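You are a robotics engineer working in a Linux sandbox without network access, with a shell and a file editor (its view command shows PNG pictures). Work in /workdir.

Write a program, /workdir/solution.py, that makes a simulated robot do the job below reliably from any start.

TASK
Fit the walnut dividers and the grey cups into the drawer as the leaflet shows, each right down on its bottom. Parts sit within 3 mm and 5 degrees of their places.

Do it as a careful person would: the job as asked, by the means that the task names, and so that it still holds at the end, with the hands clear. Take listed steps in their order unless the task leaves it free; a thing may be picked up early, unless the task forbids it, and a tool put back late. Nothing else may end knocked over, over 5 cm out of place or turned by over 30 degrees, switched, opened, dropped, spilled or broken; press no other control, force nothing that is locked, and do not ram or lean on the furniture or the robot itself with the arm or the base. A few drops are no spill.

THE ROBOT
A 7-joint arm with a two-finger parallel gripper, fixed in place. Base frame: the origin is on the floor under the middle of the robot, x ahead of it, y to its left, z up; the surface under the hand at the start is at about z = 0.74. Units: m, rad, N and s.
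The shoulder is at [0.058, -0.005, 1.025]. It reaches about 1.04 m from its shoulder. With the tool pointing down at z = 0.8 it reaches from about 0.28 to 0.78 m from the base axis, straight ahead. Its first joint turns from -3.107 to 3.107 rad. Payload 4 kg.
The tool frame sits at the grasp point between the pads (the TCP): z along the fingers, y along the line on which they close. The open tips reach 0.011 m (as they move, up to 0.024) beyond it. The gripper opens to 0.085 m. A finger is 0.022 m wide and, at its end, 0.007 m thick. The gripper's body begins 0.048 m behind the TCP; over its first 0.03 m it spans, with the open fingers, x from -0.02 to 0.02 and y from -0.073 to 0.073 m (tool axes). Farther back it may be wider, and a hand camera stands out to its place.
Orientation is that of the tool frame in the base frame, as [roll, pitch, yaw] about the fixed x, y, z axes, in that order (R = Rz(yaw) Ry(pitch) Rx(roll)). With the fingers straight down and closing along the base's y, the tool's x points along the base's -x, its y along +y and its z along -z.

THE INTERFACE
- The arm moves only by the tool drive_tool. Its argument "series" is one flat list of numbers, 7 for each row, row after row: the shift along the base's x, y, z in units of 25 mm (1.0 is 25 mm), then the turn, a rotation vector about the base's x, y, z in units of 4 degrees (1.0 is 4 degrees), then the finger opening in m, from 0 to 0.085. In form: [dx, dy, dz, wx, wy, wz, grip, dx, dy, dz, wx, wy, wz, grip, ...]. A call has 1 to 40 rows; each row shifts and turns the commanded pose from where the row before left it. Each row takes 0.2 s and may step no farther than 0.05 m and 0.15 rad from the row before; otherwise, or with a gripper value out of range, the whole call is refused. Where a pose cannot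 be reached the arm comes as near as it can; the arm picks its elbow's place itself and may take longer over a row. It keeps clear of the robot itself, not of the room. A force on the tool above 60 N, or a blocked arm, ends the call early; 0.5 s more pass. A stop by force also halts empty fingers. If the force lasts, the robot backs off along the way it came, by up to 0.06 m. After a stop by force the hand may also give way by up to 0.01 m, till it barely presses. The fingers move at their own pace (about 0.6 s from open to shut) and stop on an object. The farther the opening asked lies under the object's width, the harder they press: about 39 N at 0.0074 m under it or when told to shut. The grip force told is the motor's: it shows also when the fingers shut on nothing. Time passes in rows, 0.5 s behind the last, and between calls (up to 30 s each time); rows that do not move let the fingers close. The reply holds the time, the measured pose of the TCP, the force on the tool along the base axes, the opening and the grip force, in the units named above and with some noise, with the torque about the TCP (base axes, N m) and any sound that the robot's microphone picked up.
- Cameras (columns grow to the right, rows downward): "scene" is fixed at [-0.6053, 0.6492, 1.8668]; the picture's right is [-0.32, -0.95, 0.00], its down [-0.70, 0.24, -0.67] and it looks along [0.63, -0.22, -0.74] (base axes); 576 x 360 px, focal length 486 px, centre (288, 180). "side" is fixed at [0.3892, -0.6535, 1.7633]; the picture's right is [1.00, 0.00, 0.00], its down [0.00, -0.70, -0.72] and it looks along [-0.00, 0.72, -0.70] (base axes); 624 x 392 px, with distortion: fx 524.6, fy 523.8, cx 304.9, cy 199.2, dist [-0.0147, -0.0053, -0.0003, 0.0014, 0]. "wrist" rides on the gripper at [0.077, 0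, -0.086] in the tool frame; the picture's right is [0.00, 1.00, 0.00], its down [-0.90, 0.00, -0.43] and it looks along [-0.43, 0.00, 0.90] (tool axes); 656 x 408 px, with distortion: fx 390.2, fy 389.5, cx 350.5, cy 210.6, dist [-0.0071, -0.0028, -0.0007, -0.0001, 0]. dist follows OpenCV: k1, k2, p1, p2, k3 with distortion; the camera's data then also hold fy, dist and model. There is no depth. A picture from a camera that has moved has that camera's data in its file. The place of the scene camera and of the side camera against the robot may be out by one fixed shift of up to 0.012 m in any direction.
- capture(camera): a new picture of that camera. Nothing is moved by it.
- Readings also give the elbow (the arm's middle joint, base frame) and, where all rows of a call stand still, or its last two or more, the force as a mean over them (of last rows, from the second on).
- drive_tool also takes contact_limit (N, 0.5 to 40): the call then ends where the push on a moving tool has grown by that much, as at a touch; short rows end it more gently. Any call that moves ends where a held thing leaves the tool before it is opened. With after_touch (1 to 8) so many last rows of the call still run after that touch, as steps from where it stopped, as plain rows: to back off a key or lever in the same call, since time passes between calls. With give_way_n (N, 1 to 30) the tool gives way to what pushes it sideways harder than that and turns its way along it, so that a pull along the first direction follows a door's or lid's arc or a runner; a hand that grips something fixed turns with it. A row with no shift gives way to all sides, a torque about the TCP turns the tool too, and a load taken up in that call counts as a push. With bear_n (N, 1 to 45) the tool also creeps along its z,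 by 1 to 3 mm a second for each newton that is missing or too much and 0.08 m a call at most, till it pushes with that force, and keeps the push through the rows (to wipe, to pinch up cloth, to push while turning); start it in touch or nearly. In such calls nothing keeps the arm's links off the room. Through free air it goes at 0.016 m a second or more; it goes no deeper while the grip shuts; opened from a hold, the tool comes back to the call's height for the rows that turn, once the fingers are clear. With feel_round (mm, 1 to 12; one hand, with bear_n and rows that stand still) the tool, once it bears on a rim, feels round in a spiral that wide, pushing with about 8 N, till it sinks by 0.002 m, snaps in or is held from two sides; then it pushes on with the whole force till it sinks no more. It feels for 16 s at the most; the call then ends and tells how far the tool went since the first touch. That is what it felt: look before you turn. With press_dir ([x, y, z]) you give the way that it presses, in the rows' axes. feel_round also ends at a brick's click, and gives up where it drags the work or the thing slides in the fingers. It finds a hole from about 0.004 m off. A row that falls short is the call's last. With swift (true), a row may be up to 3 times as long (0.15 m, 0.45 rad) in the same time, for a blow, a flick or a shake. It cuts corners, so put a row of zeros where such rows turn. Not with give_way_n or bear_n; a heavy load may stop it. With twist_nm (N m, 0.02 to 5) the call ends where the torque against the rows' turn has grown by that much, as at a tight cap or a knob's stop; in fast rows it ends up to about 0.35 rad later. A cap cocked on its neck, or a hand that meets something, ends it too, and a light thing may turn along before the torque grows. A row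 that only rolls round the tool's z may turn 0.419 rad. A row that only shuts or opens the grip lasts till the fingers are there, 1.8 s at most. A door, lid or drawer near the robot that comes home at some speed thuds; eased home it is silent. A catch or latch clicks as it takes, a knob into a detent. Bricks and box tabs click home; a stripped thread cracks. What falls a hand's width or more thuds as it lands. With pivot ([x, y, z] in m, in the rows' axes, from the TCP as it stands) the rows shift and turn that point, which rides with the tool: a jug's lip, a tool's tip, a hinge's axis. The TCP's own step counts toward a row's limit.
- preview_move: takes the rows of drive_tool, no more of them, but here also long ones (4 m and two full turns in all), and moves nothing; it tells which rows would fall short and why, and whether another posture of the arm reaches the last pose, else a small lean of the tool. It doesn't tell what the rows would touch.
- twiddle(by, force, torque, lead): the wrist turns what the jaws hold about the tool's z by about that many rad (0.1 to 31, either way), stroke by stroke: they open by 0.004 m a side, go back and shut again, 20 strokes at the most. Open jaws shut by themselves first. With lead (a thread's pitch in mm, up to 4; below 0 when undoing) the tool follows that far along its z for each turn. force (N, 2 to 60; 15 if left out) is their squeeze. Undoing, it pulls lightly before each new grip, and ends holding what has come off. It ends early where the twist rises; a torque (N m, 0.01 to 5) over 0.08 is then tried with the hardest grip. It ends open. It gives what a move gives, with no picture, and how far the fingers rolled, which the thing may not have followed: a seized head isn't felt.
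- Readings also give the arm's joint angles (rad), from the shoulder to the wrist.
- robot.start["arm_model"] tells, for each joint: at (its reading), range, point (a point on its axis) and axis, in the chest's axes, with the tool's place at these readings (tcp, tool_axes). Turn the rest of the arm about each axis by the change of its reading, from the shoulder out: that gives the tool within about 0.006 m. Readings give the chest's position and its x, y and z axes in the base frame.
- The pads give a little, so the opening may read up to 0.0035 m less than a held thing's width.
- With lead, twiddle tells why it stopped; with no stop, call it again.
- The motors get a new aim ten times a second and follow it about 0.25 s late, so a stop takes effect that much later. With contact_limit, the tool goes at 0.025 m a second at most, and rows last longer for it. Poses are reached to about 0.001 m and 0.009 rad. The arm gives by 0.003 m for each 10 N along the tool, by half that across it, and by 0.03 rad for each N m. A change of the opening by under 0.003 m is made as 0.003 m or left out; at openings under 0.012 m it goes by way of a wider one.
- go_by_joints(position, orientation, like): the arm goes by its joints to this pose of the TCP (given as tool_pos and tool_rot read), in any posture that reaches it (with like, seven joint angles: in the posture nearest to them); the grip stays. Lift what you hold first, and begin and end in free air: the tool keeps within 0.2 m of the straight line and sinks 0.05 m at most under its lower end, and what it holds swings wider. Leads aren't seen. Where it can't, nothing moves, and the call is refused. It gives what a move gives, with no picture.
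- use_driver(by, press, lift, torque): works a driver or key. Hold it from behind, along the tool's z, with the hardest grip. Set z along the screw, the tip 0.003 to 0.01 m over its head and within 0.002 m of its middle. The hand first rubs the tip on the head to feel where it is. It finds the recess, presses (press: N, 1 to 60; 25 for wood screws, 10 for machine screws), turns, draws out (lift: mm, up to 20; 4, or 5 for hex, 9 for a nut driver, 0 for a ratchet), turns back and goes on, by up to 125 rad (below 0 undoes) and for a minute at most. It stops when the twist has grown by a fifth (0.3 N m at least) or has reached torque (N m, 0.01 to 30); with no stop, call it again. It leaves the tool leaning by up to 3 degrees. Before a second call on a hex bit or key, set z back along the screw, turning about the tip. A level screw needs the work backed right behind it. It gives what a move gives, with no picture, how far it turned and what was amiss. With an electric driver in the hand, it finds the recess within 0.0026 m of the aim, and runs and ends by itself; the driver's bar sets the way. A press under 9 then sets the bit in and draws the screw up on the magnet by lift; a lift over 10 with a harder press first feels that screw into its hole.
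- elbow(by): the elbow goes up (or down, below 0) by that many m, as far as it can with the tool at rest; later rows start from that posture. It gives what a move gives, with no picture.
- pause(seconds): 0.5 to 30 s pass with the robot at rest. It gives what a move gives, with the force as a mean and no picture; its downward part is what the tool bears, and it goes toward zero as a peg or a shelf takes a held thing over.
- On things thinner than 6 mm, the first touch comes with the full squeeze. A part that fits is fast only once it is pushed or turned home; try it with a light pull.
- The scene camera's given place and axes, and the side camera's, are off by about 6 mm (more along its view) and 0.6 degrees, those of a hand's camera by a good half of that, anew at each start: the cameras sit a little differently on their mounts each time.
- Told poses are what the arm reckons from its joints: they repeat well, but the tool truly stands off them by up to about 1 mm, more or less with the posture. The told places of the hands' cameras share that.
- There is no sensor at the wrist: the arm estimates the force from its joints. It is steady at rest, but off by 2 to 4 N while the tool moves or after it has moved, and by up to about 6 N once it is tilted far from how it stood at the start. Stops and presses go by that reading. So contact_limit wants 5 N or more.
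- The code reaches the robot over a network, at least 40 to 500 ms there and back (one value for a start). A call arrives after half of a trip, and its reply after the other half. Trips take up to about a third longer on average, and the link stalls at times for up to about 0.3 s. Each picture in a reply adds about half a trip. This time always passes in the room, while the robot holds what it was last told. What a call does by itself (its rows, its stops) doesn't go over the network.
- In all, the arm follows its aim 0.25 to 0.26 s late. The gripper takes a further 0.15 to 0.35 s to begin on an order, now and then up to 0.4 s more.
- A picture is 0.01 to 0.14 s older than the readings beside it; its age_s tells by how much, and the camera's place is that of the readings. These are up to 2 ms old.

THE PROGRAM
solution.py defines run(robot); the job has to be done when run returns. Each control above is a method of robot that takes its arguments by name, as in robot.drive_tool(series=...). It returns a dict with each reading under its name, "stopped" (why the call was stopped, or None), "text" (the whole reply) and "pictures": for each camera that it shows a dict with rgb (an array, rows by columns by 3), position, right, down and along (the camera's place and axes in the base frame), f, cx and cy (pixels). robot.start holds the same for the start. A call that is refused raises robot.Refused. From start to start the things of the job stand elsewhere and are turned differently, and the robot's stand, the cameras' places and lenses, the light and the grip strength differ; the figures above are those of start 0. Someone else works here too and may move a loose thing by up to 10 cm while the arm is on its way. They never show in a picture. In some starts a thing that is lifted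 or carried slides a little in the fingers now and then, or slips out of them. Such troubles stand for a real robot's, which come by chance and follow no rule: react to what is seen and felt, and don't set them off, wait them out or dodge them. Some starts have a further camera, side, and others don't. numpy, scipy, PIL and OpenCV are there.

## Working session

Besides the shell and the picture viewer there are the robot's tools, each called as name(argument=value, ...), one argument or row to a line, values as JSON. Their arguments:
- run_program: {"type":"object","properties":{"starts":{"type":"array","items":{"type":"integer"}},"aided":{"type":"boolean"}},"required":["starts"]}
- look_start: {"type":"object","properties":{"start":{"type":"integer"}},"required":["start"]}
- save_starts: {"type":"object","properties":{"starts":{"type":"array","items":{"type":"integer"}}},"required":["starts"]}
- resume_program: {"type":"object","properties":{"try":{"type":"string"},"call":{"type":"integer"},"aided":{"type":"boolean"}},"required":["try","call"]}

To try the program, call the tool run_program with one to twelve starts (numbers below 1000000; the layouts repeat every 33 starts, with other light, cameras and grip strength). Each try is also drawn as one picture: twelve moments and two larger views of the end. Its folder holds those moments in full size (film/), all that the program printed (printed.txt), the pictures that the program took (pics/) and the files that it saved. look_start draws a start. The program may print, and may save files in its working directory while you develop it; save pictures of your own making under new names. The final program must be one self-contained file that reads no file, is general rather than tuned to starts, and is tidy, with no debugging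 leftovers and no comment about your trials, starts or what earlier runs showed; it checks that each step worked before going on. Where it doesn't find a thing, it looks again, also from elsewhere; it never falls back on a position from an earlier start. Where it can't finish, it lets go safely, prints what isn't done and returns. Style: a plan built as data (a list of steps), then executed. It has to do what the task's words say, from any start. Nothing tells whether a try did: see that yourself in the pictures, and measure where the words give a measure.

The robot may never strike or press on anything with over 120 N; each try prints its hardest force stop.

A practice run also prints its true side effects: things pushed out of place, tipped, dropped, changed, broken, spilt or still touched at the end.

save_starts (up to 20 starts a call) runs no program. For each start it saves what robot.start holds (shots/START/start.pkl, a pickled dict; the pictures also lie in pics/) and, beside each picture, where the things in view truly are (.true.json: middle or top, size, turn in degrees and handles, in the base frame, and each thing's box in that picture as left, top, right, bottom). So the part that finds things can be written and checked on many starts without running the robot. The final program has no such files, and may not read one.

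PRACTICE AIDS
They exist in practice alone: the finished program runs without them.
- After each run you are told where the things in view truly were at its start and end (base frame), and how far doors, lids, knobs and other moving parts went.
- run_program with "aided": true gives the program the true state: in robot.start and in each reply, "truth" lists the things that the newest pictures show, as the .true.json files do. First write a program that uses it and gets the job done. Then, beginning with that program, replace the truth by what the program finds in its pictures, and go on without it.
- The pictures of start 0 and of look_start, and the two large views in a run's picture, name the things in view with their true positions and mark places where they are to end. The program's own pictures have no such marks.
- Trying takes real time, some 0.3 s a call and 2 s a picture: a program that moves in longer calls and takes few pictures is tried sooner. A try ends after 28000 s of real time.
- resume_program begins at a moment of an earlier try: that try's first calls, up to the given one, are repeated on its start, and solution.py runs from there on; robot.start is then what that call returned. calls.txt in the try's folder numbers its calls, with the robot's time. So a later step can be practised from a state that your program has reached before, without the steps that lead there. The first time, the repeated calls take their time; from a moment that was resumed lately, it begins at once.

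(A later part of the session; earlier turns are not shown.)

```bash
cd /workdir; cat src/p1_model.py
```

```text
"""Fits the walnut dividers and the grey cups into the drawer, as the leaflet shows.

Poses are 4 x 4 matrices in the base frame. The drawer's frame lies on the table under the middle
of its hollow, with x toward the walnut front. A part's frame lies in the middle of its bottom,
with x along its length and y across the two faces that the fingers take.
"""
import re
from collections import namedtuple
from copy import copy

import cv2
import numpy as np
from numpy.linalg import inv, norm
from scipy.ndimage import binary_closing, label, map_coordinates
from scipy.optimize import least_squares
from scipy.spatial import cKDTree
from scipy.spatial.transform import Rotation

MM = 0.001
DEG = np.pi / 180

# ---------------------------------------------------------------------------------- the plan

Step = namedtuple("Step", "panel kind x y turn")    # place in the drawer: mm, mm, degrees

PLAN = [
    Step(2, "long divider", 0, 34.5, 0),
    Step(2, "long divider", 0, -34.5, 0),
    Step(3, "crossbar", 132, 0, 90),
    Step(3, "crossbar", 66, 0, 90),
    Step(4, "short divider", 0, 0, 90),
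    Step(4, "short divider", -132, 0, 90),
    Step(4, "short divider", -66, -69, 90),
    Step(5, "short divider", 0, 69, 90),
    Step(5, "short divider", -66, 69, 90),
    Step(5, "short divider", -132, 69, 90),
    Step(6, "cup", 99, -69, 0),
    Step(6, "cup", 99, 69, 0),
    Step(6, "cup", 165, 0, 0),
]


# ------------------------------------------------------------------------------------- poses

def pose(x=0.0, y=0.0, z=0.0, yaw=0.0):
    return twist([x, y, z, 0, 0, yaw])


def twist(six):
    """The pose with this shift and this rotation vector."""
    T = np.eye(4)
    T[:3, :3] = Rotation.from_rotvec(six[3:]).as_matrix()
    T[:3, 3] = six[:3]
    return T


def untwist(T):
    return np.r_[T[:3, 3], Rotation.from_matrix(T[:3, :3]).as_rotvec()]


def pitched(angle):
    return twist([0, 0, 0, 0, angle, 0])


def raised(T, height):
    return pose(z=height) @ T


def carry(T, points):
    return np.asarray(points, float) @ T[:3, :3].T + T[:3, 3]


def yaw_of(T):
    return np.arctan2(T[1, 0], T[0, 0])


def wrap(angle, period=2 * np.pi):
    return (angle + period / 2) % period - period / 2


def lattice(*axes):
    """All combinations of the given coordinates, one point a row."""
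    return np.stack(np.meshgrid(*axes, indexing="ij"), -1).reshape(-1, len(axes))


# ------------------------------------------------------------------------------------ shapes

class Solid:
    """A body of boxes less cut-outs, each given as x0, x1, y0, y1, z0, z1 in mm."""

    def __init__(self, boxes, cuts=()):
        boxes, cuts = (np.array(b, float).reshape(-1, 3, 2) * MM for b in (boxes, cuts))
        self.bounds = np.c_[boxes[:, :, 0].min(0), boxes[:, :, 1].max(0)]
        planes = [np.unique(np.concatenate([boxes, cuts])[:, k].round(7)) for k in range(3)]
        middles = lattice(*[(p[1:] + p[:-1]) / 2 for p in planes])[:, None]
        within = [((middles > b[..., 0]) & (middles < b[..., 1])).all(2).any(1) for b in (boxes, cuts)]
        filled = (within[0] & ~within[1]).reshape([len(p) - 1 for p in planes])
        self.edges = np.array(list(self._edges(filled, planes)))
        self.boxes = np.array(list(self._boxes(filled, planes)))

    @staticmethod
    def _edges(filled, planes):
        """Grid lines with one or three filled cells round them."""
        for k in range(3):
            i, j = [a for a in range(3) if a != k]
            cells = np.pad(filled, 1).astype(int).transpose(i, j, k)
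            around = [cells[:-1, :-1], cells[1:, :-1], cells[:-1, 1:], cells[1:, 1:]]
            pattern = sum(c << n for n, c in enumerate(around)) * (sum(around) % 2)
            for a, b in np.argwhere(pattern.any(2)):
                changes = np.flatnonzero(np.diff(pattern[a, b]))
                for first, last in zip(changes, changes[1:]):
                    if pattern[a, b, first + 1]:
                        edge = np.zeros((2, 3))
                        edge[:, i], edge[:, j], edge[:, k] = planes[i][a], planes[j][b], planes[k][[first, last]]
                        yield edge

    @staticmethod
    def _boxes(filled, planes):
        """Large boxes that together cover the filled cells."""
        left = filled.copy()
        while left.any():
            low = np.argwhere(left)[0]
            high = low + 1
            for k in (2, 1, 0):
                step = np.eye(3, dtype=int)[k]
                while high[k] < filled.shape[k] and filled[tuple(map(slice, low, high + step))].all():
                    high += step
            left[tuple(map(slice, low, high))] = False
            yield [planes[k][[low[k], high[k]]] for k in range(3)]

    def joined(self, other, T):
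        """This body together with another that stands square to it."""
        both = copy(self)
        both.edges = np.r_[self.edges, carry(T, other.edges)]
        both.boxes = np.r_[self.boxes, np.sort(carry(T, other.boxes.transpose(0, 2, 1)).transpose(0, 2, 1))]
        return both

    def edge_points(self, counts):
        """So many points on each edge, with their edge's direction and number."""
        spans = self.edges[:, 1] - self.edges[:, 0]
        edge = np.repeat(np.arange(len(counts)), counts)
        share = (np.arange(len(edge)) - (np.cumsum(counts) - counts)[edge] + 1) / (counts[edge] + 1)
        return self.edges[edge, 0] + share[:, None] * spans[edge], spans[edge] / norm(spans[edge], axis=1)[:, None], edge

    def hides(self, eye, points):
        rays = points - eye
        rays[abs(rays) < 1e-9] = 1e-9
        ends = 1 - 0.2 * MM / norm(rays, axis=1)
        hidden = np.zeros(len(points), bool)
        for box in self.boxes:
            low, high = (box[:, 0] - eye) / rays, (box[:, 1] - eye) / rays
            enter, leave = np.minimum(low, high).max(1), np.maximum(low, high).min(1)
            hidden |= (enter < leave) & (leave > 0) & (enter < ends)
        return hidden

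    def distance(self, points):
        """From the nearest of the points to the body."""
        outside = np.maximum(self.boxes[:, :, 0] - points[:, None], points[:, None] - self.boxes[:, :, 1])
        return norm(np.maximum(outside, 0), axis=2).min()


TABLE_Z = 0.74
FLOOR, WALL, FRONT = 8.5 * MM, 68 * MM, 92 * MM       # heights on the drawer
PLATE = 44 * MM                                     # height of a divider
DRAWER = Solid(
    [(-206.7, 206.7, -110.8, 110.8, 0, 68), (206.7, 225.4, -123.1, 123.1, 0, 91.9)],
    [(-195.1, 195.1, -99.1, 99.1, 8.5, 69)]
    + [(x - 3.75, x + 3.75, -102, 102, 8.5, 69) for x in (-132, -66, 0, 66, 132)]
    + [(-198.1, 198.1, y - 5.25, y + 5.25, 8.5, 69) for y in (-34.5, 34.5)])

# turns: the turns about z, in degrees, that leave the part looking the same
# foot: its height over the table while it waits; bites: how deep the fingers may take it, in mm, best first
Kind = namedtuple("Kind", "solid turns foot bites")
KINDS = {
    "long divider": Kind(Solid(
        [(-197.25, 197.25, -4.5, 4.5, 0, 44)],
        [(x - 3.75, x + 3.75, -5, 5, 22, 45) for x in (66, 132)]
        + [(x - 3.75, x + 3.75, y, y + 4, -1, 45) for x in (-132, -66, 0) for y in (-5.5, 1.5)]), (0,), 8 * MM, (25, 18)),
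    "crossbar": Kind(Solid(
        [(-101.25, 101.25, -3, 3, 0, 44)],
        [(x - 5.25, x + 5.25, -4, 4, -1, 22) for x in (-34.5, 34.5)]), (0, 180), 8 * MM, (25, 18, 13, 9)),
    "short divider": Kind(Solid([(-32.25, 32.25, -3, 3, 0, 44)]), (0, 180), 8 * MM, (25, 18, 13, 9)),
    "cup": Kind(Solid([(-28.4, 28.4, -28.4, 28.4, 0, 58)], [(-26, 26, -26, 26, 3, 59)]), (0, 90, 180, 270), 0, (11,)),
}
Part = namedtuple("Part", "kind pose")

SHOULDER = np.array([0.06, 0.0, 1.025])
WRIST_TO_TCP = 0.3095
FINGERS_DOWN = twist([0, 0, 0, np.pi, 0, 0])         # the camera is on the side of +x
WIDE_OPEN = 0.085


def tip_reach(opening):
    """How far the finger tips stand out beyond the TCP."""
    return np.interp(opening, [0, 0.02, 0.04, 0.057, 0.07, 0.085], [24, 23.5, 22, 19, 16, 11]) * MM


def finger_boxes(opening):
    """Boxes round the pad, the link and the knuckle of each finger, in the tool frame."""
    y, z = opening / 2 / MM, tip_reach(opening) / MM
    one = np.array([(-11, 11, y, y + 7, z - 38, z), (-9, 9, y, y + 13, z - 50, z - 8),
                    (-14, 14, y, y + 22, z - 62, z - 44), (-14, 14, y + 15, y + 38, z - 80, z - 47)])
    other = one[:, [0, 1, 3, 2, 4, 5]] * (1, 1, -1, -1, 1, 1)
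    return np.r_[one, other].reshape(-1, 3, 2) * MM


def hand_points(opening):
    """Points all over the outside of the fingers, the gripper's body and the camera, in the tool frame."""
    y, z = opening / 2 / MM, tip_reach(opening) / MM
    side = np.array([(11, y, z), (11, y + 7, z), (11, y + 8, z - 20), (13, y + 14, z - 37), (14, y + 29, z - 45),
                     (14, 58 + 0.35 * y, z - 82), (38, 62 + 0.25 * y, -100), (45, 45, -170)])
    side = np.concatenate([np.linspace(a, b, 6, endpoint=False) for a, b in zip(side, side[1:])])
    fingers = (side * lattice((-1, 0, 1), (-1, 1), (1,))[:, None]).reshape(-1, 3)
    palm = lattice((-20, 20), (-y - 10, 0, y + 10), (z - 42, z - 60))
    camera = lattice((45, 70, 100), (-35, 0, 35), (-72, -130))
    return np.r_[fingers, palm, camera] * MM
```

```bash
cd /workdir; cat src/p2_vision.py
```

```text
# ---------------------------------------------------------------------------------- pictures

def ramp(values, low, high):
    return np.clip((values - low) / (high - low), 0, 1).astype(np.float32)


def camera_pose(picture):
    T = pose(*picture["position"])
    T[:3, :3] = Rotation.from_matrix(np.c_[picture["right"], picture["down"], picture["along"]]).as_matrix()
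    return T


class View:
    """A picture with its camera. For the hand camera, the fingers are masked out."""

    def __init__(self, picture, mount=np.eye(4), tool=None, opening=None):
        self.image = cv2.GaussianBlur(np.asarray(picture["rgb"], np.float32), (0, 0), 0.7)
        self.told = camera_pose(picture)
        self.camera = self.told @ mount
        self.focal = np.array([picture["f"], picture.get("fy", picture["f"])])
        self.centre = np.array([picture["cx"], picture["cy"]]) - 0.5
        self.lens = np.asarray(picture.get("dist", np.zeros(5)), float)
        self.tool, self.opening = tool, opening
        self.free = np.ones(self.image.shape[:2], np.uint8)
        if tool is not None:
            for box in finger_boxes(opening):
                outline = cv2.convexHull(self.project(carry(tool, lattice(*box))).round().astype(np.int32))
                cv2.fillConvexPoly(self.free, outline, 0)
        self.free = cv2.erode(self.free, np.ones((9, 9), np.uint8), borderValue=0)

    def project(self, points):
        seen = carry(inv(self.camera), points)
        x, y = np.clip(seen[:, :2] / np.maximum(seen[:, 2:], MM), -2, 2).T
        k1, k2, p1, p2, k3 = self.lens
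        r = np.minimum(x * x + y * y, 2)
        bend = 1 + r * (k1 + r * (k2 + r * k3))
        return self.centre + self.focal * np.c_[x * bend + 2 * p1 * x * y + p2 * (r + 2 * x * x),
                                                y * bend + 2 * p2 * x * y + p1 * (r + 2 * y * y)]

    def shows(self, points, bodies=()):
        """Which of the points are in the picture, behind neither a finger nor one of the bodies."""
        shown = self.read(self.free, points) > 0
        for solid, T in bodies:
            shown[shown] = ~solid.hides(carry(inv(T), self.camera[:3, 3]), carry(inv(T), points[shown]))
        return shown

    def read(self, layer, points):
        pixels = np.clip(self.project(points).round().astype(int), 0, np.array(layer.shape[1::-1]) - 1)
        return layer[pixels[:, 1], pixels[:, 0]]

    def layer(self, name):
        """How much each pixel looks like walnut, pale wood or the dark inside of a cup: 0 to 1."""
        logs = np.log(self.image + 6)
        red, yellow, light = logs[..., 0] - logs[..., 1], logs[..., 1] - logs[..., 2], self.image[..., 1]
        grey = (abs(red) < 0.12) & (abs(yellow) < 0.1) & (light > 90)
        if grey.mean() > 0.05:
            red, yellow = red - np.median(red[grey]), yellow - np.median(yellow[grey])
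            light = light / np.percentile(light[grey], 30)
        else:
            light = light / 160
        walnut = ramp(red - 0.45 * yellow, 0.05, 0.13) * ramp(yellow, 0.0, 0.08)
        if name == "walnut":
            return walnut
        if name == "walnut top":
            return walnut * ramp(light, -0.6, 0.8)
        if name == "pale":
            return ramp(yellow, 0.04, 0.12) * ramp(red, -0.04, 0.0) * (1 - walnut)
        return ramp(light, 0.75, 0.3) * ramp(red, 0.16, 0.08) * ramp(yellow, 0.2, 0.1)

    def edge_offsets(self, pixels, normals, reach):
        """How far along its normal the nearest clear edge is from each pixel, and its contrast."""
        steps = np.arange(-reach - 1, reach + 1.25, 0.5)
        profile = 0
        for aside in (-1.5, 0, 1.5):
            at = (pixels + aside * normals[:, ::-1] * (1, -1))[:, None] + steps[:, None] * normals[:, None]
            profile = profile + cv2.remap(self.image, at.astype(np.float32), None, cv2.INTER_CUBIC,
                                          borderMode=cv2.BORDER_REPLICATE) / 3
        slope = norm(profile[:, 2:] - profile[:, :-2], axis=2)
        before, here, after, steps = slope[:, :-2], slope[:, 1:-1], slope[:, 2:], steps[2:-2]
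        peaks = here * ((here >= before) & (here > after))
        best = np.arange(len(pixels)), (np.sqrt(peaks) * np.exp(-(steps / reach) ** 2)).argmax(1)
        fine = 0.25 * (before - after)[best] / np.minimum((before - 2 * here + after)[best], -1e-6)
        return steps[best[1]] + np.clip(fine, -0.5, 0.5), peaks[best]


# ---------------------------------------------------------------- fitting shapes to pictures

Fit = namedtuple("Fit", "pose match count information")


def outline(view, solid, T, others=()):
    """The visible edge points of a body, with their pixels, normals and edge numbers."""
    ends = view.project(carry(T, solid.edges.reshape(-1, 3))).reshape(-1, 2, 2)
    lengths = norm(ends[:, 1] - ends[:, 0], axis=1)
    points, along, edge = solid.edge_points(np.clip(lengths / 3.5, 0, 30 + lengths / 10).astype(int))
    shown = view.shows(carry(T, points), [(solid, T), *others])
    points, along, edge = points[shown], along[shown], edge[shown]
    pixels = view.project(carry(T, points))
    ahead = view.project(carry(T, points + along * MM)) - pixels
    normals = ahead[:, ::-1] * (-1, 1) / np.maximum(norm(ahead, axis=1), 1e-9)[:, None]

    eye = carry(inv(T), view.camera[:3, 3])
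    aside = np.cross(points - eye, along)
    aside *= 0.02 * MM / np.maximum(norm(aside, axis=1), 1e-9)[:, None]
    outer = ~(solid.hides(eye, eye + 3 * (points + aside - eye)) & solid.hides(eye, eye + 3 * (points - aside - eye)))
    clear = np.ones(len(points), bool)
    a, b = cKDTree(pixels).query_pairs(4, output_type="ndarray").T
    gaps = abs(((pixels[a] - pixels[b]) * normals[a]).sum(1))
    crowded = (edge[a] != edge[b]) & (abs((normals[a] * normals[b]).sum(1)) > 0.8) & (0.3 < gaps) & (gaps < 3)
    for one, other in ((a, b), (b, a)):
        clear[one[crowded & (outer[other] | ~outer[one])]] = False
    return points[clear], pixels[clear], normals[clear], edge[clear]


def fit(views, solid, guess, doubt, others=(), reaches=(6, 4, 3, 2, 2), start=None, pivot=np.eye(4)):
    """Moves a body till its edges lie on the pictures' edges.

    doubt: how far the guess may be off along and about the axes of the body's pivot, in mm and degrees.
    The match is the share of the visible edges that have an edge of the picture on them.
    """
    prior = np.diag((np.array(doubt) * np.repeat([MM, DEG], 3)) ** -2.0)
    placed = lambda six: guess @ pivot @ twist(six) @ inv(pivot)
    six = np.zeros(6) if start is None else untwist(inv(guess @ pivot) @ start @ pivot)
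    match, count, information = 0.0, 0, np.zeros((6, 6))
    for reach in reaches:
        slopes, gaps, weights, edges = [], [], [], []
        for number, view in enumerate(views):
            points, pixels, normals, edge = outline(view, solid, placed(six), others)
            if len(points):
                gap, contrast = view.edge_offsets(pixels, normals, reach)
                moved = [view.project(carry(placed(six + d), points)) for d in 1e-5 * np.eye(6)]
                slopes.append(np.stack([((m - pixels) * normals).sum(1) / 1e-5 for m in moved], 1))
                gaps.append(gap)
                weights.append(ramp(contrast, 2.5, 9))
                edges.append(edge + number * len(solid.edges))
        if not slopes:
            return Fit(guess, 0.0, 0, information)
        slopes, gaps, weights, edges = map(np.concatenate, (slopes, gaps, weights, edges))
        members = np.unique(edges)[:, None] == edges
        both, step = np.c_[slopes, gaps], np.zeros(6)
        for width in np.array([1.5, 1, 0.7, 0.5, 0.5, 0.5]) * reach / 1.3:
            # Each point is off by its own noise, and each edge as a whole by its bevel and blur.
            trust = weights / (1 + ((gaps - slopes @ step) / width) ** 2) ** 2 / 0.5 ** 2
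            sums = (members * trust) @ both
            normal = (both.T * trust) @ both - (sums.T / (members @ trust + 0.25 ** -2)) @ sums
            information = normal[:6, :6]
            step = np.linalg.solve(information + prior, normal[:6, 6] - prior @ six)
        six = six + step
        match = np.average((abs(gaps - slopes @ step) < 1) & (weights > 0.15), weights=np.bincount(edges)[edges] ** -0.5)
        count = len(gaps)
    return Fit(placed(six), float(match), count, information)


def search(views, solid, guess, doubt, others=(), span=6 * MM, pivot=np.eye(4)):
    """The best of several fits that start from places round the guess."""
    trials = [fit(views, solid, guess, doubt, others, (7, 5, 3), guess @ pose(x, y), pivot)
              for x, y in lattice((0, -span, span), (0, -span, span))]
    return fit(views, solid, guess, doubt, others, (3, 2, 2), max(trials, key=lambda f: f.match).pose, pivot)


def calibrate(views, fits):
    """The camera's true seat on the hand and the drawer's pose, from the drawer seen from several sides."""
    def misfit(x):
        drawer = fits[0].pose @ twist(x[6:])
        terms = [x[:6] / np.repeat([5 * MM, 0.5 * DEG], 3), drawer[2, :2] / (0.05 * DEG),
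                 [(drawer[2, 3] - TABLE_Z) / (0.7 * MM)]]
        for view, found in zip(views, fits):
            in_camera = inv(view.camera) @ found.pose
            own = inv(found.information + np.eye(6))
            move = np.stack([untwist(in_camera @ twist(d) @ inv(in_camera)) / 1e-6 for d in 1e-6 * np.eye(6)], 1)
            spread = move @ own @ move.T + np.diag(np.repeat([0.3 * MM, 0.03 * DEG], 3) ** 2)
            error = untwist(inv(view.told @ twist(x[:6])) @ drawer @ inv(in_camera))
            terms.append(np.linalg.solve(np.linalg.cholesky(spread), error))
        return np.concatenate(terms)

    x = least_squares(misfit, np.zeros(12), x_scale=MM, loss="soft_l1", f_scale=2).x
    return twist(x[:6]), fits[0].pose @ twist(x[6:])


# ----------------------------------------------------------------------- searching the table

class Chart:
    """A map of the table from above, on which several views are laid over each other."""

    def __init__(self, views, frame, xs, ys, cell):
        self.views, self.frame, self.cell = views, frame, cell
        self.xs, self.ys = np.arange(*xs, cell), np.arange(*ys, cell)

    def agreed(self, name, height, bodies=(), least=2):
        """The lowest value that any view has of each point at this height; 0 where too few views show it."""
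        points = carry(self.frame, lattice(self.xs, self.ys, [height]))
        lowest, counts = np.ones(len(points), np.float32), np.zeros(len(points), int)
        for view in self.views:
            shown = view.shows(points, bodies)
            lowest[shown] = np.minimum(lowest[shown], view.read(view.layer(name), points[shown]))
            counts += shown
        return (lowest * (counts >= least)).reshape(len(self.xs), len(self.ys))

    def sample(self, layer, points):
        cells = (carry(inv(self.frame), points)[:, :2] - (self.xs[0], self.ys[0])) / self.cell
        return map_coordinates(layer, cells.T, order=1)

    def score(self, layer, patches, yaw):
        """At each cell, the weighted sum of the layer's means over patches (weight, boxes in mm)."""
        half = int(max(np.hypot(*np.abs(np.reshape(b, (2, 2))).max(1)) for _, boxes in patches for b in boxes)
                   * MM / self.cell) + 1
        offsets = np.arange(-half, half + 1) * self.cell / MM
        x, y = carry(pose(yaw=-yaw), lattice(offsets, offsets, [0])).T[:2]
        soft = self.cell / MM
        kernel = 0
        for weight, boxes in patches:
            cover = sum(ramp(np.minimum.reduce([x - x0, x1 - x, y - y0, y1 - y]), -soft / 2, soft / 2)
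                        for x0, x1, y0, y1 in boxes)
            kernel = kernel + weight * cover / cover.sum()
        return cv2.filter2D(layer, -1, kernel.reshape(len(offsets), -1), borderType=cv2.BORDER_CONSTANT)

    def peaks(self, terms, yaws, least, apart):
        """Score and pose of the places where the (layer, patches) terms add up best."""
        best, turn = np.full((len(self.xs), len(self.ys)), -9, np.float32), 0
        for yaw in yaws:
            total = sum(self.score(layer, patches, yaw) for layer, patches in terms)
            best, turn = np.maximum(best, total), np.where(total > best, yaw, turn)
        found = []
        while best.max() > least and len(found) < 100:
            i, j = np.unravel_index(best.argmax(), best.shape)
            found.append((best[i, j], self.frame @ pose(self.xs[i], self.ys[j], 0, turn[i, j])))
            best[np.hypot(self.xs[:, None] - self.xs[i], self.ys - self.ys[j]) < apart] = -9
        return found


def frame_boxes(x, y, width):
    """The four sides of a rectangle's border, from its inner half-sizes."""
    return [(-x, x, y, y + width), (-x, x, -y - width, -y), (x, x + width, -y, y), (-x - width, -x, -y, y)]


def spot_drawer(views):
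    """Score and rough pose of the best match for a pale rim with a walnut front, or None."""
    chart = Chart(views, pose(z=TABLE_Z), (-0.3, 1.0), (-0.9, 0.9), 5 * MM)
    rim = [(1, frame_boxes(195, 99, 12)), (-1, [(-140, 140, -45, 45)]), (-0.5, frame_boxes(213, 117, 10))]
    front = [(0.7, [(207, 226, -120, 120)]), (-0.3, [(232, 245, -120, 120)])]
    terms = [(chart.agreed("pale", WALL, least=1), rim), (chart.agreed("walnut", FRONT - 5 * MM, least=1), front)]
    found = chart.peaks(terms, np.arange(0, 360, 3) * DEG, 0.5, 2.0)
    return found[0] if found else None


def trace(chart, layer, T, least):
    """Pose and length of the straight strip of a layer that runs through about this pose."""
    along, strips = np.arange(-200, 201) * 2 * MM, []
    for turn in np.arange(-7, 7.1, 0.5) * DEG:
        line = T @ pose(yaw=turn)
        profile = chart.sample(layer, carry(line, lattice(along, (-MM, MM), [0]))).reshape(-1, 2).mean(1)
        pieces, _ = label(binary_closing(profile > least, np.ones(7)))
        piece = (pieces == pieces[200]) & (pieces > 0)
        if piece.any():
            strips.append((profile[piece].sum(), line @ pose(along[piece].mean()), np.ptp(along[piece])))
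    return max(strips, key=lambda strip: strip[0], default=(0, T, 0))[1:]


def notches_ahead(views, T):
    """A long divider's pose with x toward its notches: they are dark where its grooves leave a bright web."""
    def brightness(way):
        points = carry(way, lattice((65, 67, 131, 133), (-1, 0, 1), (44,)) * MM)
        return np.concatenate([v.read(v.image, points)[v.shows(points), 1] for v in views]).mean()

    return min(T, T @ pose(yaw=np.pi), key=brightness)


def spot_parts(views, drawer):
    """The dividers and cups that stand on the table round the drawer."""
    chart = Chart(views, drawer, (-0.7, 0.64), (-0.22, 0.4), 2 * MM)
    outside = (abs(chart.xs[:, None] - 0.012) > 0.224) | (abs(chart.ys) > 0.114 + 0.018 * (chart.xs[:, None] > 0.19))
    tops, hollows = chart.agreed("walnut top", 8 * MM + PLATE) * outside, chart.agreed("dark", 56 * MM) * outside
    ridge = [(1, [(-28, 28, -2, 2)]), (-1, [(-28, 28, 8, 12), (-28, 28, -12, -8)])]
    square = [(1, [(-24, 24, -24, 24)]), (-1, frame_boxes(30, 30, 6))]
    rough = [Part("cup", T) for _, T in chart.peaks([(hollows, square)], np.arange(0, 90, 3) * DEG, 0.45, 0.05)]
    for score, T in chart.peaks([(tops, ridge)], np.arange(0, 180, 5) * DEG, 0.12, 0.025):
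        if all(KINDS[p.kind].solid.distance(carry(inv(p.pose), T[None, :3, 3] + [0, 0, 0.02])) > 0.012 for p in rough):
            T, length = trace(chart, tops, T, 0.3 * score)
            rough += [Part(name, raised(T, kind.foot)) for name, kind in KINDS.items()
                      if name != "cup" and abs(length - np.ptp(kind.solid.bounds[0])) < 20 * MM]
    found = []
    for part in rough:
        solid = KINDS[part.kind].solid
        others = [(DRAWER, drawer)] + [(KINDS[p.kind].solid, p.pose) for p in rough if p is not part]
        corners = carry(part.pose, lattice(*solid.bounds))
        near = sorted(views, key=lambda v: norm(v.camera[:3, 3] - part.pose[:3, 3]) - v.shows(corners).sum())[:3]
        best = fit(near, solid, part.pose, (4, 3, 0.5, 0.2, 0.2, 3), others, (5, 4, 3, 2, 2))
        if best.match > (0.35 if part.kind == "cup" else 0.6):
            found.append(Part(part.kind, notches_ahead(near, best.pose) if part.kind == "long divider" else best.pose))
    return found
```

```bash
cd /workdir; cat src/p3_arm.py
```

```text
# ----------------------------------------------------------------------------------- the arm

class Trouble(Exception):
    """A step did not work."""


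def azimuth(T):
    return np.arctan2(*(T[:2, 3] - SHOULDER[:2])[::-1])


def heading(T):
    """The tool's turn about the vertical, whatever its lean."""
    _, _, z, w = Rotation.from_matrix((T @ inv(FINGERS_DOWN))[:3, :3]).as_quat()
    return 2 * np.arctan2(z, w)


def roll(T):
    """About what the last joint reads at this pose."""
    return wrap(heading(T) - azimuth(T))


def stretch(T):
    """From the shoulder to the wrist at this pose of the tool."""
    return norm(carry(T, [0, 0, -WRIST_TO_TCP]) - SHOULDER)


def leaned(T, about, angle):
    """The pose turned about a point, so that the wrist comes toward the robot."""
    side = azimuth(pose(*about))
    return pose(*about, side) @ pitched(-angle) @ inv(pose(*about, side)) @ T


def within_reach(T, about, limit=0.72):
    """The pose, leaned about a point no more than the arm's length asks for."""
    options = [leaned(T, about, angle) for angle in np.arange(0, 60, 0.5) * DEG]
    return next((o for o in options if stretch(o) <= limit), min(options, key=stretch))


def between(a, b, share):
    T = np.eye(4)
    T[:3, :3] = twist(untwist(b @ inv(a)) * share)[:3, :3] @ a[:3, :3]
    T[:3, 3] = a[:3, 3] + share * (b[:3, 3] - a[:3, 3])
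    return T


def difference(a, b):
    """The shift and the turn, in the base's axes, that lead from pose a to pose b."""
    return np.r_[b[:3, 3] - a[:3, 3], untwist(b @ inv(a))[3:]]


def rows_for(a, b, step):
    change = difference(a, b)
    return int(np.ceil(max(norm(change[:3]) / step, norm(change[3:]) / 0.13, 1e-6)))


class Arm:
    """Moves the tool to poses, and keeps track of the pose that the arm was last told."""

    def __init__(self, robot):
        self.robot = robot
        self.read(robot.start)
        self.aim, self.grip = self.tool, WIDE_OPEN
        self.mount = np.eye(4)
        self.camera_on_tool = inv(self.tool) @ camera_pose(robot.start["pictures"]["wrist"])

    def read(self, reply):
        self.tool = pose(*reply["tool_pos"])
        self.tool[:3, :3] = Rotation.from_euler("xyz", reply["tool_rot"]).as_matrix()
        self.force, self.torque = np.array(reply["wrist_force"]), np.array(reply["torque"])
        self.opening, self.joints = reply["opening"], reply["joint angles"]
        self.stopped = reply["stopped"]

    def drive(self, poses, **options):
        """One row for each pose. Tells whether all of them ran."""
        swings = 0
        while poses:
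            way = [self.aim] + poses[:40]
            series = [float(v) for a, b in zip(way, way[1:])
                      for v in (*difference(a, b) / np.repeat([25 * MM, 4 * DEG], 3), self.grip)]
            self.read(self.robot.drive_tool(series=series, **options))
            if not self.stopped:
                self.aim, poses = way[-1], poses[40:]
                continue
            row = int(np.clip(int((re.findall(r"row (\d+)", self.stopped) or [1])[0]), 1, len(way) - 1))
            self.aim = self.tool
            if "row's line" in self.stopped:
                line, gone = way[row][:3, 3] - way[row - 1][:3, 3], self.tool[:3, 3] - way[row - 1][:3, 3]
                self.aim = between(way[row - 1], way[row], np.clip(gone @ line / (line @ line + 1e-12), 0, 1))
                self.aim[2, 3] = self.tool[2, 3]
            if "robot's body" not in self.stopped or swings == 4:
                return False
            swings += 1
            self.move_elbow(-0.04 if self.joints[2] * self.joints[0] < 0 else 0.1)
            poses = self.rows_to(way[row], 0.02) + poses[row:]
        return True

    def glide(self, poses):
        """Drives through free air, where the reading also tells how far the aim has drifted."""
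        if not self.drive(poses + poses[-1:]):
            raise Trouble(f"the arm was stopped on its way: {self.stopped}")
        drift = difference(self.aim, self.tool)
        self.aim = between(self.aim, self.tool, 1 if norm(drift[:3]) > 2.5 * MM or norm(drift[3:]) > DEG else 0.3)

    def move_elbow(self, by):
        self.read(self.robot.elbow(by=by))
        self.aim = self.tool

    def rows_to(self, target, step):
        count = rows_for(self.aim, target, step)
        return [between(self.aim, target, (n + 1) / count) for n in range(count)]

    def line(self, target, step=0.025, rest=0, **options):
        return self.drive(self.rows_to(target, step) + [target] * rest, **options)

        self.grip = opening
        self.drive([self.aim] * 2)

    def travel(self, target, height=0.0, step=0.04):
        """Rises to the height, swings round the robot without winding up the wrist, and comes down."""
        ends = [raised(T, max(0, height - T[2, 3])) for T in (self.aim, target)]
        ends = [T if stretch(T) < 0.728 else within_reach(T, T[:3, 3], 0.728) for T in ends]
        rolls = [self.joints[6] + wrap(roll(ends[0]) - self.joints[6]), roll(ends[1])]
        polar = np.array([[azimuth(T), norm(T[:2, 3] - SHOULDER[:2]), T[2, 3], r] for T, r in zip(ends, rolls)])
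        leans = [pose(yaw=-heading(T)) @ T for T in ends]
        fine = [between(self.aim, ends[0], s) for s in np.linspace(0, 1, 20)]
        for share in np.linspace(0, 1, 200):
            side, radius, z, turn = polar[0] + share * (polar[1] - polar[0])
            T = pose(yaw=side + turn) @ between(*leans, share)
            T[:3, 3] = SHOULDER[0] + radius * np.cos(side), SHOULDER[1] + radius * np.sin(side), z
            fine.append(T)
        fine += [between(ends[1], target, s) for s in np.linspace(0, 1, 20)]
        changes = np.array([difference(a, b) for a, b in zip(fine, fine[1:])])
        way = np.r_[0, np.cumsum(np.maximum(norm(changes[:, :3], axis=1) / step, norm(changes[:, 3:], axis=1) / 0.14))]
        count = int(way[-1]) + 3
        speeds = np.minimum.reduce([np.ones(count), np.arange(1, count + 1) / 3, np.arange(count, 0, -1) / 3])
        marks = np.interp(np.cumsum(speeds) / speeds.sum() * way[-1], way, np.arange(len(fine)))
        poses = [between(fine[int(m)], fine[min(int(m) + 1, len(fine) - 1)], m % 1) for m in marks[:-1]]
        self.glide(poses + [target])

    def viewpoint(self, point, distance, like, up=8 * DEG):
        """The tool's pose, turned like the given one, for a picture that has the point so far up."""
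        T = pose(*-like[:3, 3]) @ like
        T[:3, 3] = point - carry(T @ self.camera_on_tool, distance * np.array([0, -np.sin(up), np.cos(up)]))
        return within_reach(T, point, 0.70)

    def look(self):
        picture = self.robot.capture(camera="wrist")["pictures"]["wrist"]
        self.tool = camera_pose(picture) @ inv(self.camera_on_tool)
        return View(picture, self.mount, self.tool, self.opening)
```

```bash
cd /workdir; cat src/p4_job.py
```

```text
# -------------------------------------------------------------------------- choosing a grasp

Grasp = namedtuple("Grasp", "part tool turn")       # turn: of the part in its place, degrees


def seat_of(step, turn=0):
    return pose(step.x * MM, step.y * MM, FLOOR, (step.turn + turn) * DEG)


def jaws(kind):
    """The openings for going round a part, holding it and letting it go."""
    width = np.ptp(KINDS[kind].solid.bounds[1])
    return (width + 0.016, width - 0.003, width + 0.006) if kind == "cup" else (width + 0.008, 0.0, width + 0.008)


def grip_on(kind, side, tilt, bite):
    """The tool's pose in the part's frame, with the camera toward one side and tilted up on it."""
    solid = KINDS[kind].solid
    tips = solid.bounds[2, 1] - bite * MM + 11 * MM * abs(np.sin(tilt))
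    return (pose(z=tips, yaw=side * DEG) @ pitched(-tilt) @ FINGERS_DOWN
            @ pose(z=-tip_reach(np.ptp(solid.bounds[1]))))


def clearance(tool, opening, bodies):
    points = carry(tool, hand_points(opening))
    return min([solid.distance(carry(inv(T), points)) for solid, T in bodies
                if solid.distance(carry(inv(T), tool[None, :3, 3])) < 0.15], default=1.0)


def choose_grasp(step, parts, drawer, filled, among):
    """The most upright grasp, on one of the parts, that has reach and room at both of its places."""
    kind, options = KINDS[step.kind], []
    for part in among:
        for side in (0, 90, 180, 270) if step.kind == "cup" else (0, 180):
            for tilt, bite in lattice(np.arange(-20, 51, 2) * DEG, kind.bites):
                grip = grip_on(step.kind, side, tilt, bite)
                tool = part.pose @ grip
                short = max(0, stretch(raised(tool, 20 * MM)) - 0.724)
                if short > 25 * MM or abs(roll(tool)) > 150 * DEG:
                    continue
                for turn in kind.turns:
                    placed = drawer @ seat_of(step, turn) @ grip
                    if 0.3 < stretch(placed) and stretch(raised(placed, 0.1)) < 0.724 and abs(roll(placed)) < 150 * DEG:
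                        cost = (abs(tilt) + max(0, -tilt) + short / (1 * MM) * 3 * DEG + 0.2 * stretch(tool)
                                + 0.03 * (abs(roll(tool)) + abs(roll(placed))) + 0.2 * DEG * (25 - bite) ** 1.5)
                        options.append((cost, part, tool, turn, placed))
    wide, _, free = jaws(step.kind)
    for _, part, tool, turn, placed in sorted(options, key=lambda option: option[0]):
        bodies = [(filled, drawer)] + [(KINDS[p.kind].solid, p.pose) for p in parts if p is not part]
        if clearance(placed, free, [(filled, drawer)]) > 2 * MM and clearance(tool, wide, bodies) > 2.5 * MM:
            return Grasp(part, tool, turn)
    raise Trouble(f"no {step.kind} is within reach")


# ----------------------------------------------------------------------------------- the job

STRAIGHT_DOWN = 17 * DEG    # the tool's tilt at which the camera looks straight down
CARRY = 0.91                # a height of the TCP at which a held part clears the drawer
GENTLE = 7                  # N
SURVEY = [(-0.28, -0.06), (-0.45, -0.06), (-0.45, 0.18), (-0.3, 0.18), (-0.08, 0.18), (0.16, 0.18),
          (0.38, 0.18), (0.42, -0.06), (0.26, -0.06)]
# Where to try next if a part does not go in: mm away from the end that was held up, and mm across.
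OFFSETS = [(0, 0), (0.8, 0), (0.3, 1), (0.3, -1), (1.6, 0), (0, 0), (1, 1), (1, -1), (0.5, 1.7), (0.5, -1.7)]
RUB = [(0, 0), (1, 0), (1, 1), (0, 1), (-1, 1), (-1, 0), (-1, -1), (0, -1), (1, -1), (0, 0),
       (-1, 1), (-1, -1), (0, 0), (1, 1), (0, 0)]


class Load:
    """A part in the fingers. It may slide in them, and it swivels easily about their tips."""

    TIPS = pose(z=0.02)

    def __init__(self, part, held, turn):
        self.kind, self.home, self.turn = part.kind, part.pose, turn
        self.solid = KINDS[part.kind].solid
        self.half = self.solid.bounds[0, 1]
        self.held = self.seen = held        # in the tool frame: as reckoned, and as the last picture had it

    def change(self, view, slide, others=()):
        """How the part has moved about the finger tips since the last picture."""
        guess, pivot = view.tool @ self.seen, inv(self.seen) @ self.TIPS
        fits = {angle: fit([view], self.solid, guess, (slide, 1, slide, 0.1, 8, 0.4), others, (7, 5, 3, 2, 2),
                           guess @ pivot @ pitched(angle * DEG) @ inv(pivot), pivot) for angle in (0, -4, 4, -8, 8)}
        found = fits[max(fits, key=lambda angle: fits[angle].match + 0.1 * (angle == 0))]
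        self.seen = inv(view.tool) @ found.pose
        change = untwist(inv(guess @ pivot) @ found.pose @ pivot)
        note("   hand", found.match, found.count, change / U)
        return change, found.match

    def move(self, change):
        self.held = self.TIPS @ twist(change) @ inv(self.TIPS) @ self.held

    def check(self, view):
        """Makes sure that the part sits as it was taken. The grasp tells its depth and pitch better than a picture."""
        change, match = self.change(view, 3)
        if match < 0.4 or abs(change[0] + change[2] / 2) > 2.5 * MM or abs(change[2]) > 5 * MM or abs(change[4]) > 3.5 * DEG:
            self.move(change)
            raise Trouble(f"the {self.kind} has slid in the fingers")
        self.move(change * (0, 1, 0, 0, 0, 1))


def ledges(step):
    """The heights of a part's bottom at which it has to slip into grooves, notches or a cell."""
    if step.kind == "long divider":
        return [WALL]
    if step.kind == "crossbar":
        return [WALL, FLOOR + PLATE / 2]
    return [WALL, FLOOR + PLATE] if step.y or step.kind == "cup" else [FLOOR + PLATE]


class Insertion:
    """Lowers the part in hand into its place, ledge by ledge."""

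    def __init__(self, job, step):
        self.job, self.arm, self.load = job, job.arm, job.load
        self.seat, self.ledges = seat_of(step, job.load.turn), ledges(step)
        self.margin = 2.5 * MM + self.load.half * DEG       # above a ledge, the part is clear of it
        self.depth = 3 * MM + self.load.half * 3 * DEG      # below it, an end that is held up shows
        self.grip, self.shift = self.load.held, np.zeros(2)

    def at(self, height, aside=(0, 0), yaw=0):
        """The tool's pose that has the part's bottom at this height over the table."""
        return self.job.drawer @ self.seat @ pose(*(self.shift + aside), height - FLOOR, yaw) @ inv(self.grip)

    def offset(self):
        return untwist(inv(self.job.drawer @ self.seat) @ self.arm.tool @ self.load.held)

    def ends(self):
        bottom = [(-self.load.half, 0, 0), (self.load.half, 0, 0)]
        return carry(inv(self.job.drawer) @ self.arm.tool @ self.load.held, bottom)[:, 2]

    def height(self):
        return self.ends().mean()

    def see_drawer(self, view):
        found = fit([view], self.job.filled, self.job.drawer, (2, 2, 0.5, 0.05, 0.05, 0.3),
                    [(self.load.solid, view.tool @ self.load.seen)], pivot=pose(*self.seat[:2, 3], WALL))
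        note("   drawer", found.match, untwist(inv(self.job.drawer @ self.seat) @ found.pose @ self.seat) / U, "ends", self.ends() / MM, true_part(self.arm.tool @ self.load.held))
        if found.match > 0.55:
            self.job.drawer = found.pose
        return found.match > 0.55

    def approach(self):
        for _ in range(3):
            self.arm.travel(self.at(FRONT + self.margin + 3 * MM), CARRY)
            view = self.arm.look()
            self.load.check(view)
            if self.see_drawer(view):
                return
            self.job.find_drawer()
        raise Trouble("the drawer is not where it was")

    def line_up(self, height):
        self.grip = self.load.held
        self.arm.glide(self.arm.rows_to(self.at(height), 0.015))
        for n in range(4):
            off = self.offset()
            note("   settle", off / U)
            skewed = abs(off[5]) * self.load.half > 0.6 * MM
            if not skewed and norm(off[:2] - self.shift) < 0.7 * MM:
                break
            self.arm.glide([self.at(height, yaw=(-1) ** n * 2 * DEG)] * int(skewed) + [self.at(height)])

    def push(self, ledge):
        """Down past a ledge. Once one end is in, a long part swings a little so that the other finds its groove."""
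        start = min(ledge + self.margin, self.height())
        rows = self.arm.rows_to(self.at(start), 5 * MM)
        rows += [self.at(height) for height in np.linspace(start, ledge - 3 * MM, 5)[1:]]
        for n, height in enumerate(np.arange(ledge - 4 * MM, ledge - self.depth, -MM)):
            rows.append(self.at(height, yaw=(1, 0, -1, 0)[n % 4] * DEG * (self.load.half > 0.05)))
        ok = self.arm.drive(rows + [self.at(ledge - self.depth)], contact_limit=GENTLE)
        note("  push", ledge / MM, self.shift / MM, ok, self.offset() / U, self.arm.force)
        if ledge != self.ledges[0] and abs(self.height() - ledge) < 3 * MM:
            pressed = self.height() - 3 * MM
            self.arm.drive([self.at(pressed, 1.5 * MM * np.array(aside)) for aside in RUB])
            note("  rub", pressed / MM, self.offset() / U, self.arm.force)
            if self.height() < pressed + MM:
                ok = self.arm.line(self.at(ledge - self.depth), 1.5 * MM, contact_limit=GENTLE)
                note("  push on", ok, self.offset() / U, self.arm.force)

    def sink(self):
        rows = self.arm.rows_to(self.at(min(FLOOR + 4 * MM, self.height())), 4 * MM)
        ok = self.arm.drive(rows + [self.at(FLOOR + h * MM) for h in (2.5, 1, 0, -1, -2, -3)], contact_limit=GENTLE)
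        note("  sink", self.shift / MM, ok, self.offset() / U, self.arm.force)

    def see_load(self):
        view = self.arm.look()
        change, _ = self.load.change(view, 0.3, [(self.job.filled, self.job.drawer)])
        self.load.move(change * (0, 0, 0, 0, 1, 0))
        self.see_drawer(view)

    def clear(self, ledge):
        """Gets both ends past a ledge, or down on the floor."""
        base, held_up = self.shift, 0
        for away, across in OFFSETS:
            self.shift = base + np.array([-held_up * away, across]) * MM
            if ledge == self.ledges[0]:
                self.line_up(ledge + self.margin)
            if ledge == FLOOR:
                self.sink()
                if self.height() < FLOOR + 1.5 * MM:
                    return
            else:
                self.push(ledge)
            self.see_load()
            if ledge > FLOOR and self.ends().max() < ledge - self.depth / 2 - 0.5 * MM:
                return
            slope = np.diff(self.ends())[0]
            held_up = np.sign(slope) * (abs(slope) > self.depth / 2)
            if ledge == self.ledges[0]:
                self.arm.line(raised(self.arm.aim, ledge + self.margin - self.ends().min()), 6 * MM)
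            else:
                base = np.clip((base + self.offset()[:2] - self.shift), -1.5 * MM, 1.5 * MM)
                self.arm.line(raised(self.arm.aim, 4 * MM))
        raise Trouble(f"the {self.load.kind} does not go in")

    def run(self):
        self.approach()
        for ledge in self.ledges + [FLOOR]:
            self.clear(ledge)


class Job:
    def __init__(self, robot):
        self.robot, self.arm = robot, Arm(robot)
        self.drawer, self.filled, self.parts, self.load = None, DRAWER, [], None

    def look_at(self, frame, x, y, distance, facing=90, tilt=STRAIGHT_DOWN):
        """A picture of the point x, y of a frame on the table."""
        like = pose(yaw=yaw_of(frame) + facing * DEG) @ pitched(-tilt) @ FINGERS_DOWN
        self.arm.travel(self.arm.viewpoint(carry(frame, [x, y, 0.05]), distance, like), CARRY)
        return self.arm.look()

    def find_drawer(self):
        rough = self.drawer
        if rough is None:
            rough = spot_drawer([View(self.robot.start["pictures"]["scene"])])[1]
        view = self.look_at(rough, 0, 0, 0.42)
        rough = spot_drawer([view])[1]
        found = fit([view], self.filled, rough, (10, 10, 5, 0.5, 0.5, 3), reaches=(10, 8, 6, 4, 3, 2))
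        note("drawer", found.match, untwist(found.pose) / MM)
        self.drawer = found.pose
        return view, found

    def calibrate(self, view, first):
        views, fits = [view], [first]
        for x, y, facing in [(0.1, 0, 90), (0.1, 0, 180), (-0.1, 0, 90), (-0.1, 0, 0)]:
            views.append(self.look_at(first.pose, x, y, 0.24, facing, 0))
            fits.append(search(views[-1:], DRAWER, first.pose, (8, 8, 5, 0.5, 0.5, 1), span=8 * MM))
            if abs(self.arm.joints[2]) > 0.4:
                self.arm.move_elbow(0.2)
        self.arm.mount, self.drawer = calibrate(views, fits)
        note("calib", [(round(float(f.match), 2), f.count) for f in fits], untwist(self.arm.mount) / MM, untwist(self.drawer) / MM)

    def survey(self):
        self.parts = spot_parts([self.look_at(self.drawer, x, y, 0.40) for x, y in SURVEY], self.drawer)
        note("survey", len(self.parts), [(p.kind[:2], *(carry(inv(self.drawer), p.pose[:3, 3])[:2] / MM).round().astype(int).tolist()) for p in self.parts])

    def bodies(self, without=None):
        return [(self.filled, self.drawer)] + [(KINDS[p.kind].solid, p.pose) for p in self.parts if p is not without]

    def pick(self, step):
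        arm, solid = self.arm, KINDS[step.kind].solid
        grasp = choose_grasp(step, self.parts, self.drawer, self.filled, [p for p in self.parts if p.kind == step.kind])
        part = grasp.part
        arm.grip = WIDE_OPEN
        half = solid.bounds[0, 1]
        end = carry(part.pose, [0, 0, solid.bounds[2, 1]]) + half * grasp.tool[:3, 0] * (1, 1, 0)
        arm.travel(arm.viewpoint(end, 0.14 + 0.7 * half, grasp.tool, 21 * DEG), CARRY)
        view = arm.look()
        found = search([view], solid, part.pose, (5, 5, 0.3, 0.1, 0.1, 4), self.bodies(part), span=4 * MM)
        note(step, "tilt", np.degrees(np.arccos(-grasp.tool[2, 2])), "roll", roll(grasp.tool) / DEG, "seen", found.match, found.count, untwist(inv(part.pose) @ found.pose) / U, np.array(arm.joints))
        if found.match < (0.45 if step.kind == "cup" else 0.65):
            raise Trouble(f"the {step.kind} is not where it was")
        grip = inv(part.pose) @ grasp.tool
        tool = found.pose @ grip
        tips = carry(tool, [0, 0, 0.02])
        over = lambda height: within_reach(raised(tool, height), tips + [0, 0, height], 0.73)
        arm.grip, tight, _ = jaws(step.kind)
        arm.travel(over(36 * MM))
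        if not arm.line(over(0), 0.005, contact_limit=10):
            raise Trouble(f"the fingers met something beside the {step.kind}")
        arm.set_grip(tight)
        note("shut", arm.opening / MM, difference(tool, arm.tool) / U, arm.force, _rec[-1][2]["grasp_force"])
        if abs(arm.opening - np.ptp(solid.bounds[1])) > 3.5 * MM:
            raise Trouble(f"the fingers did not close on the {step.kind}")
        off = untwist(inv(grip) @ inv(found.pose) @ arm.tool)
        self.parts = [p for p in self.parts if p is not part]
        self.load = Load(Part(step.kind, found.pose), inv(grip @ twist(off * [1, 0, 1, 0, 1, 0])), grasp.turn)
        if not arm.drive([over(h * MM) for h in (2, 5, 10, 16, 24, 36, 50, 60)]):
            raise Trouble(f"the {step.kind} did not come up: {arm.stopped}")

    def let_go(self):
        """Opens the fingers a little, unless they are empty, and draws them up."""
        if self.load:
            self.arm.set_grip(jaws(self.load.kind)[2])
        self.load = None
        self.arm.line(raised(self.arm.aim, 0.05))

    def put_back(self):
        """Stands the part in hand where it was taken from."""
        arm, load = self.arm, self.load
        arm.line(raised(arm.aim, max(0, CARRY - arm.aim[2, 3])), 6 * MM)
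        over = lambda height, across=0: within_reach(
            load.home @ pose(0, across * MM, height) @ inv(load.held), carry(load.home, [0, 0, height + 0.02]), 0.73)
        arm.travel(over(45 * MM), CARRY)
        for across in (0, 1, -1, 2, -2):
            arm.glide(arm.rows_to(over(26 * MM, across), 0.01))
            arm.line(over(-6 * MM, across), 2.5 * MM, contact_limit=GENTLE)
            height = (inv(load.home) @ arm.tool @ load.held)[2, 3]
            note("put back", across, height / MM, arm.force)
            if height < 7 * MM or load.kind == "cup":
                break
        self.parts.append(Part(load.kind, load.home))
        self.let_go()

    def check(self, step, seat):
        view = self.arm.look()
        solid = KINDS[step.kind].solid
        found = fit([view], solid, self.drawer @ seat, (1, 1, 3, 0.3, 2, 0.3), [(self.filled, self.drawer)])
        note("  seated", found.match, found.count, untwist(inv(self.drawer @ seat) @ found.pose) / U, true_part(self.drawer @ seat))

    def fit_part(self, step):
        for attempt in range(4):
            try:
                self.pick(step)
                insertion = Insertion(self, step)
                insertion.run()
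            except Trouble as trouble:
                note("TROUBLE", trouble)
                if self.load and self.arm.opening < np.ptp(self.load.solid.bounds[1]) - 4 * MM:
                    self.arm.look(); self.robot.capture(camera="scene")
                    raise
                if self.load:
                    self.put_back()
                else:
                    self.let_go()
                    self.arm.grip = WIDE_OPEN
                    self.find_drawer()
                    self.survey()
                continue
            self.let_go()
            self.check(step, insertion.seat)
            self.filled = self.filled.joined(KINDS[step.kind].solid, insertion.seat)
            return
        raise Trouble("gave up")


U = np.repeat([MM, DEG], 3)


def run(robot):
    job = Job(robot)
    job.calibrate(*job.find_drawer())
    job.survey()
    for step in PLAN:
        mark(job)
        job.fit_part(step)
    job.arm.grip = WIDE_OPEN
    job.look_at(job.drawer, 0, 0, 0.36)
```

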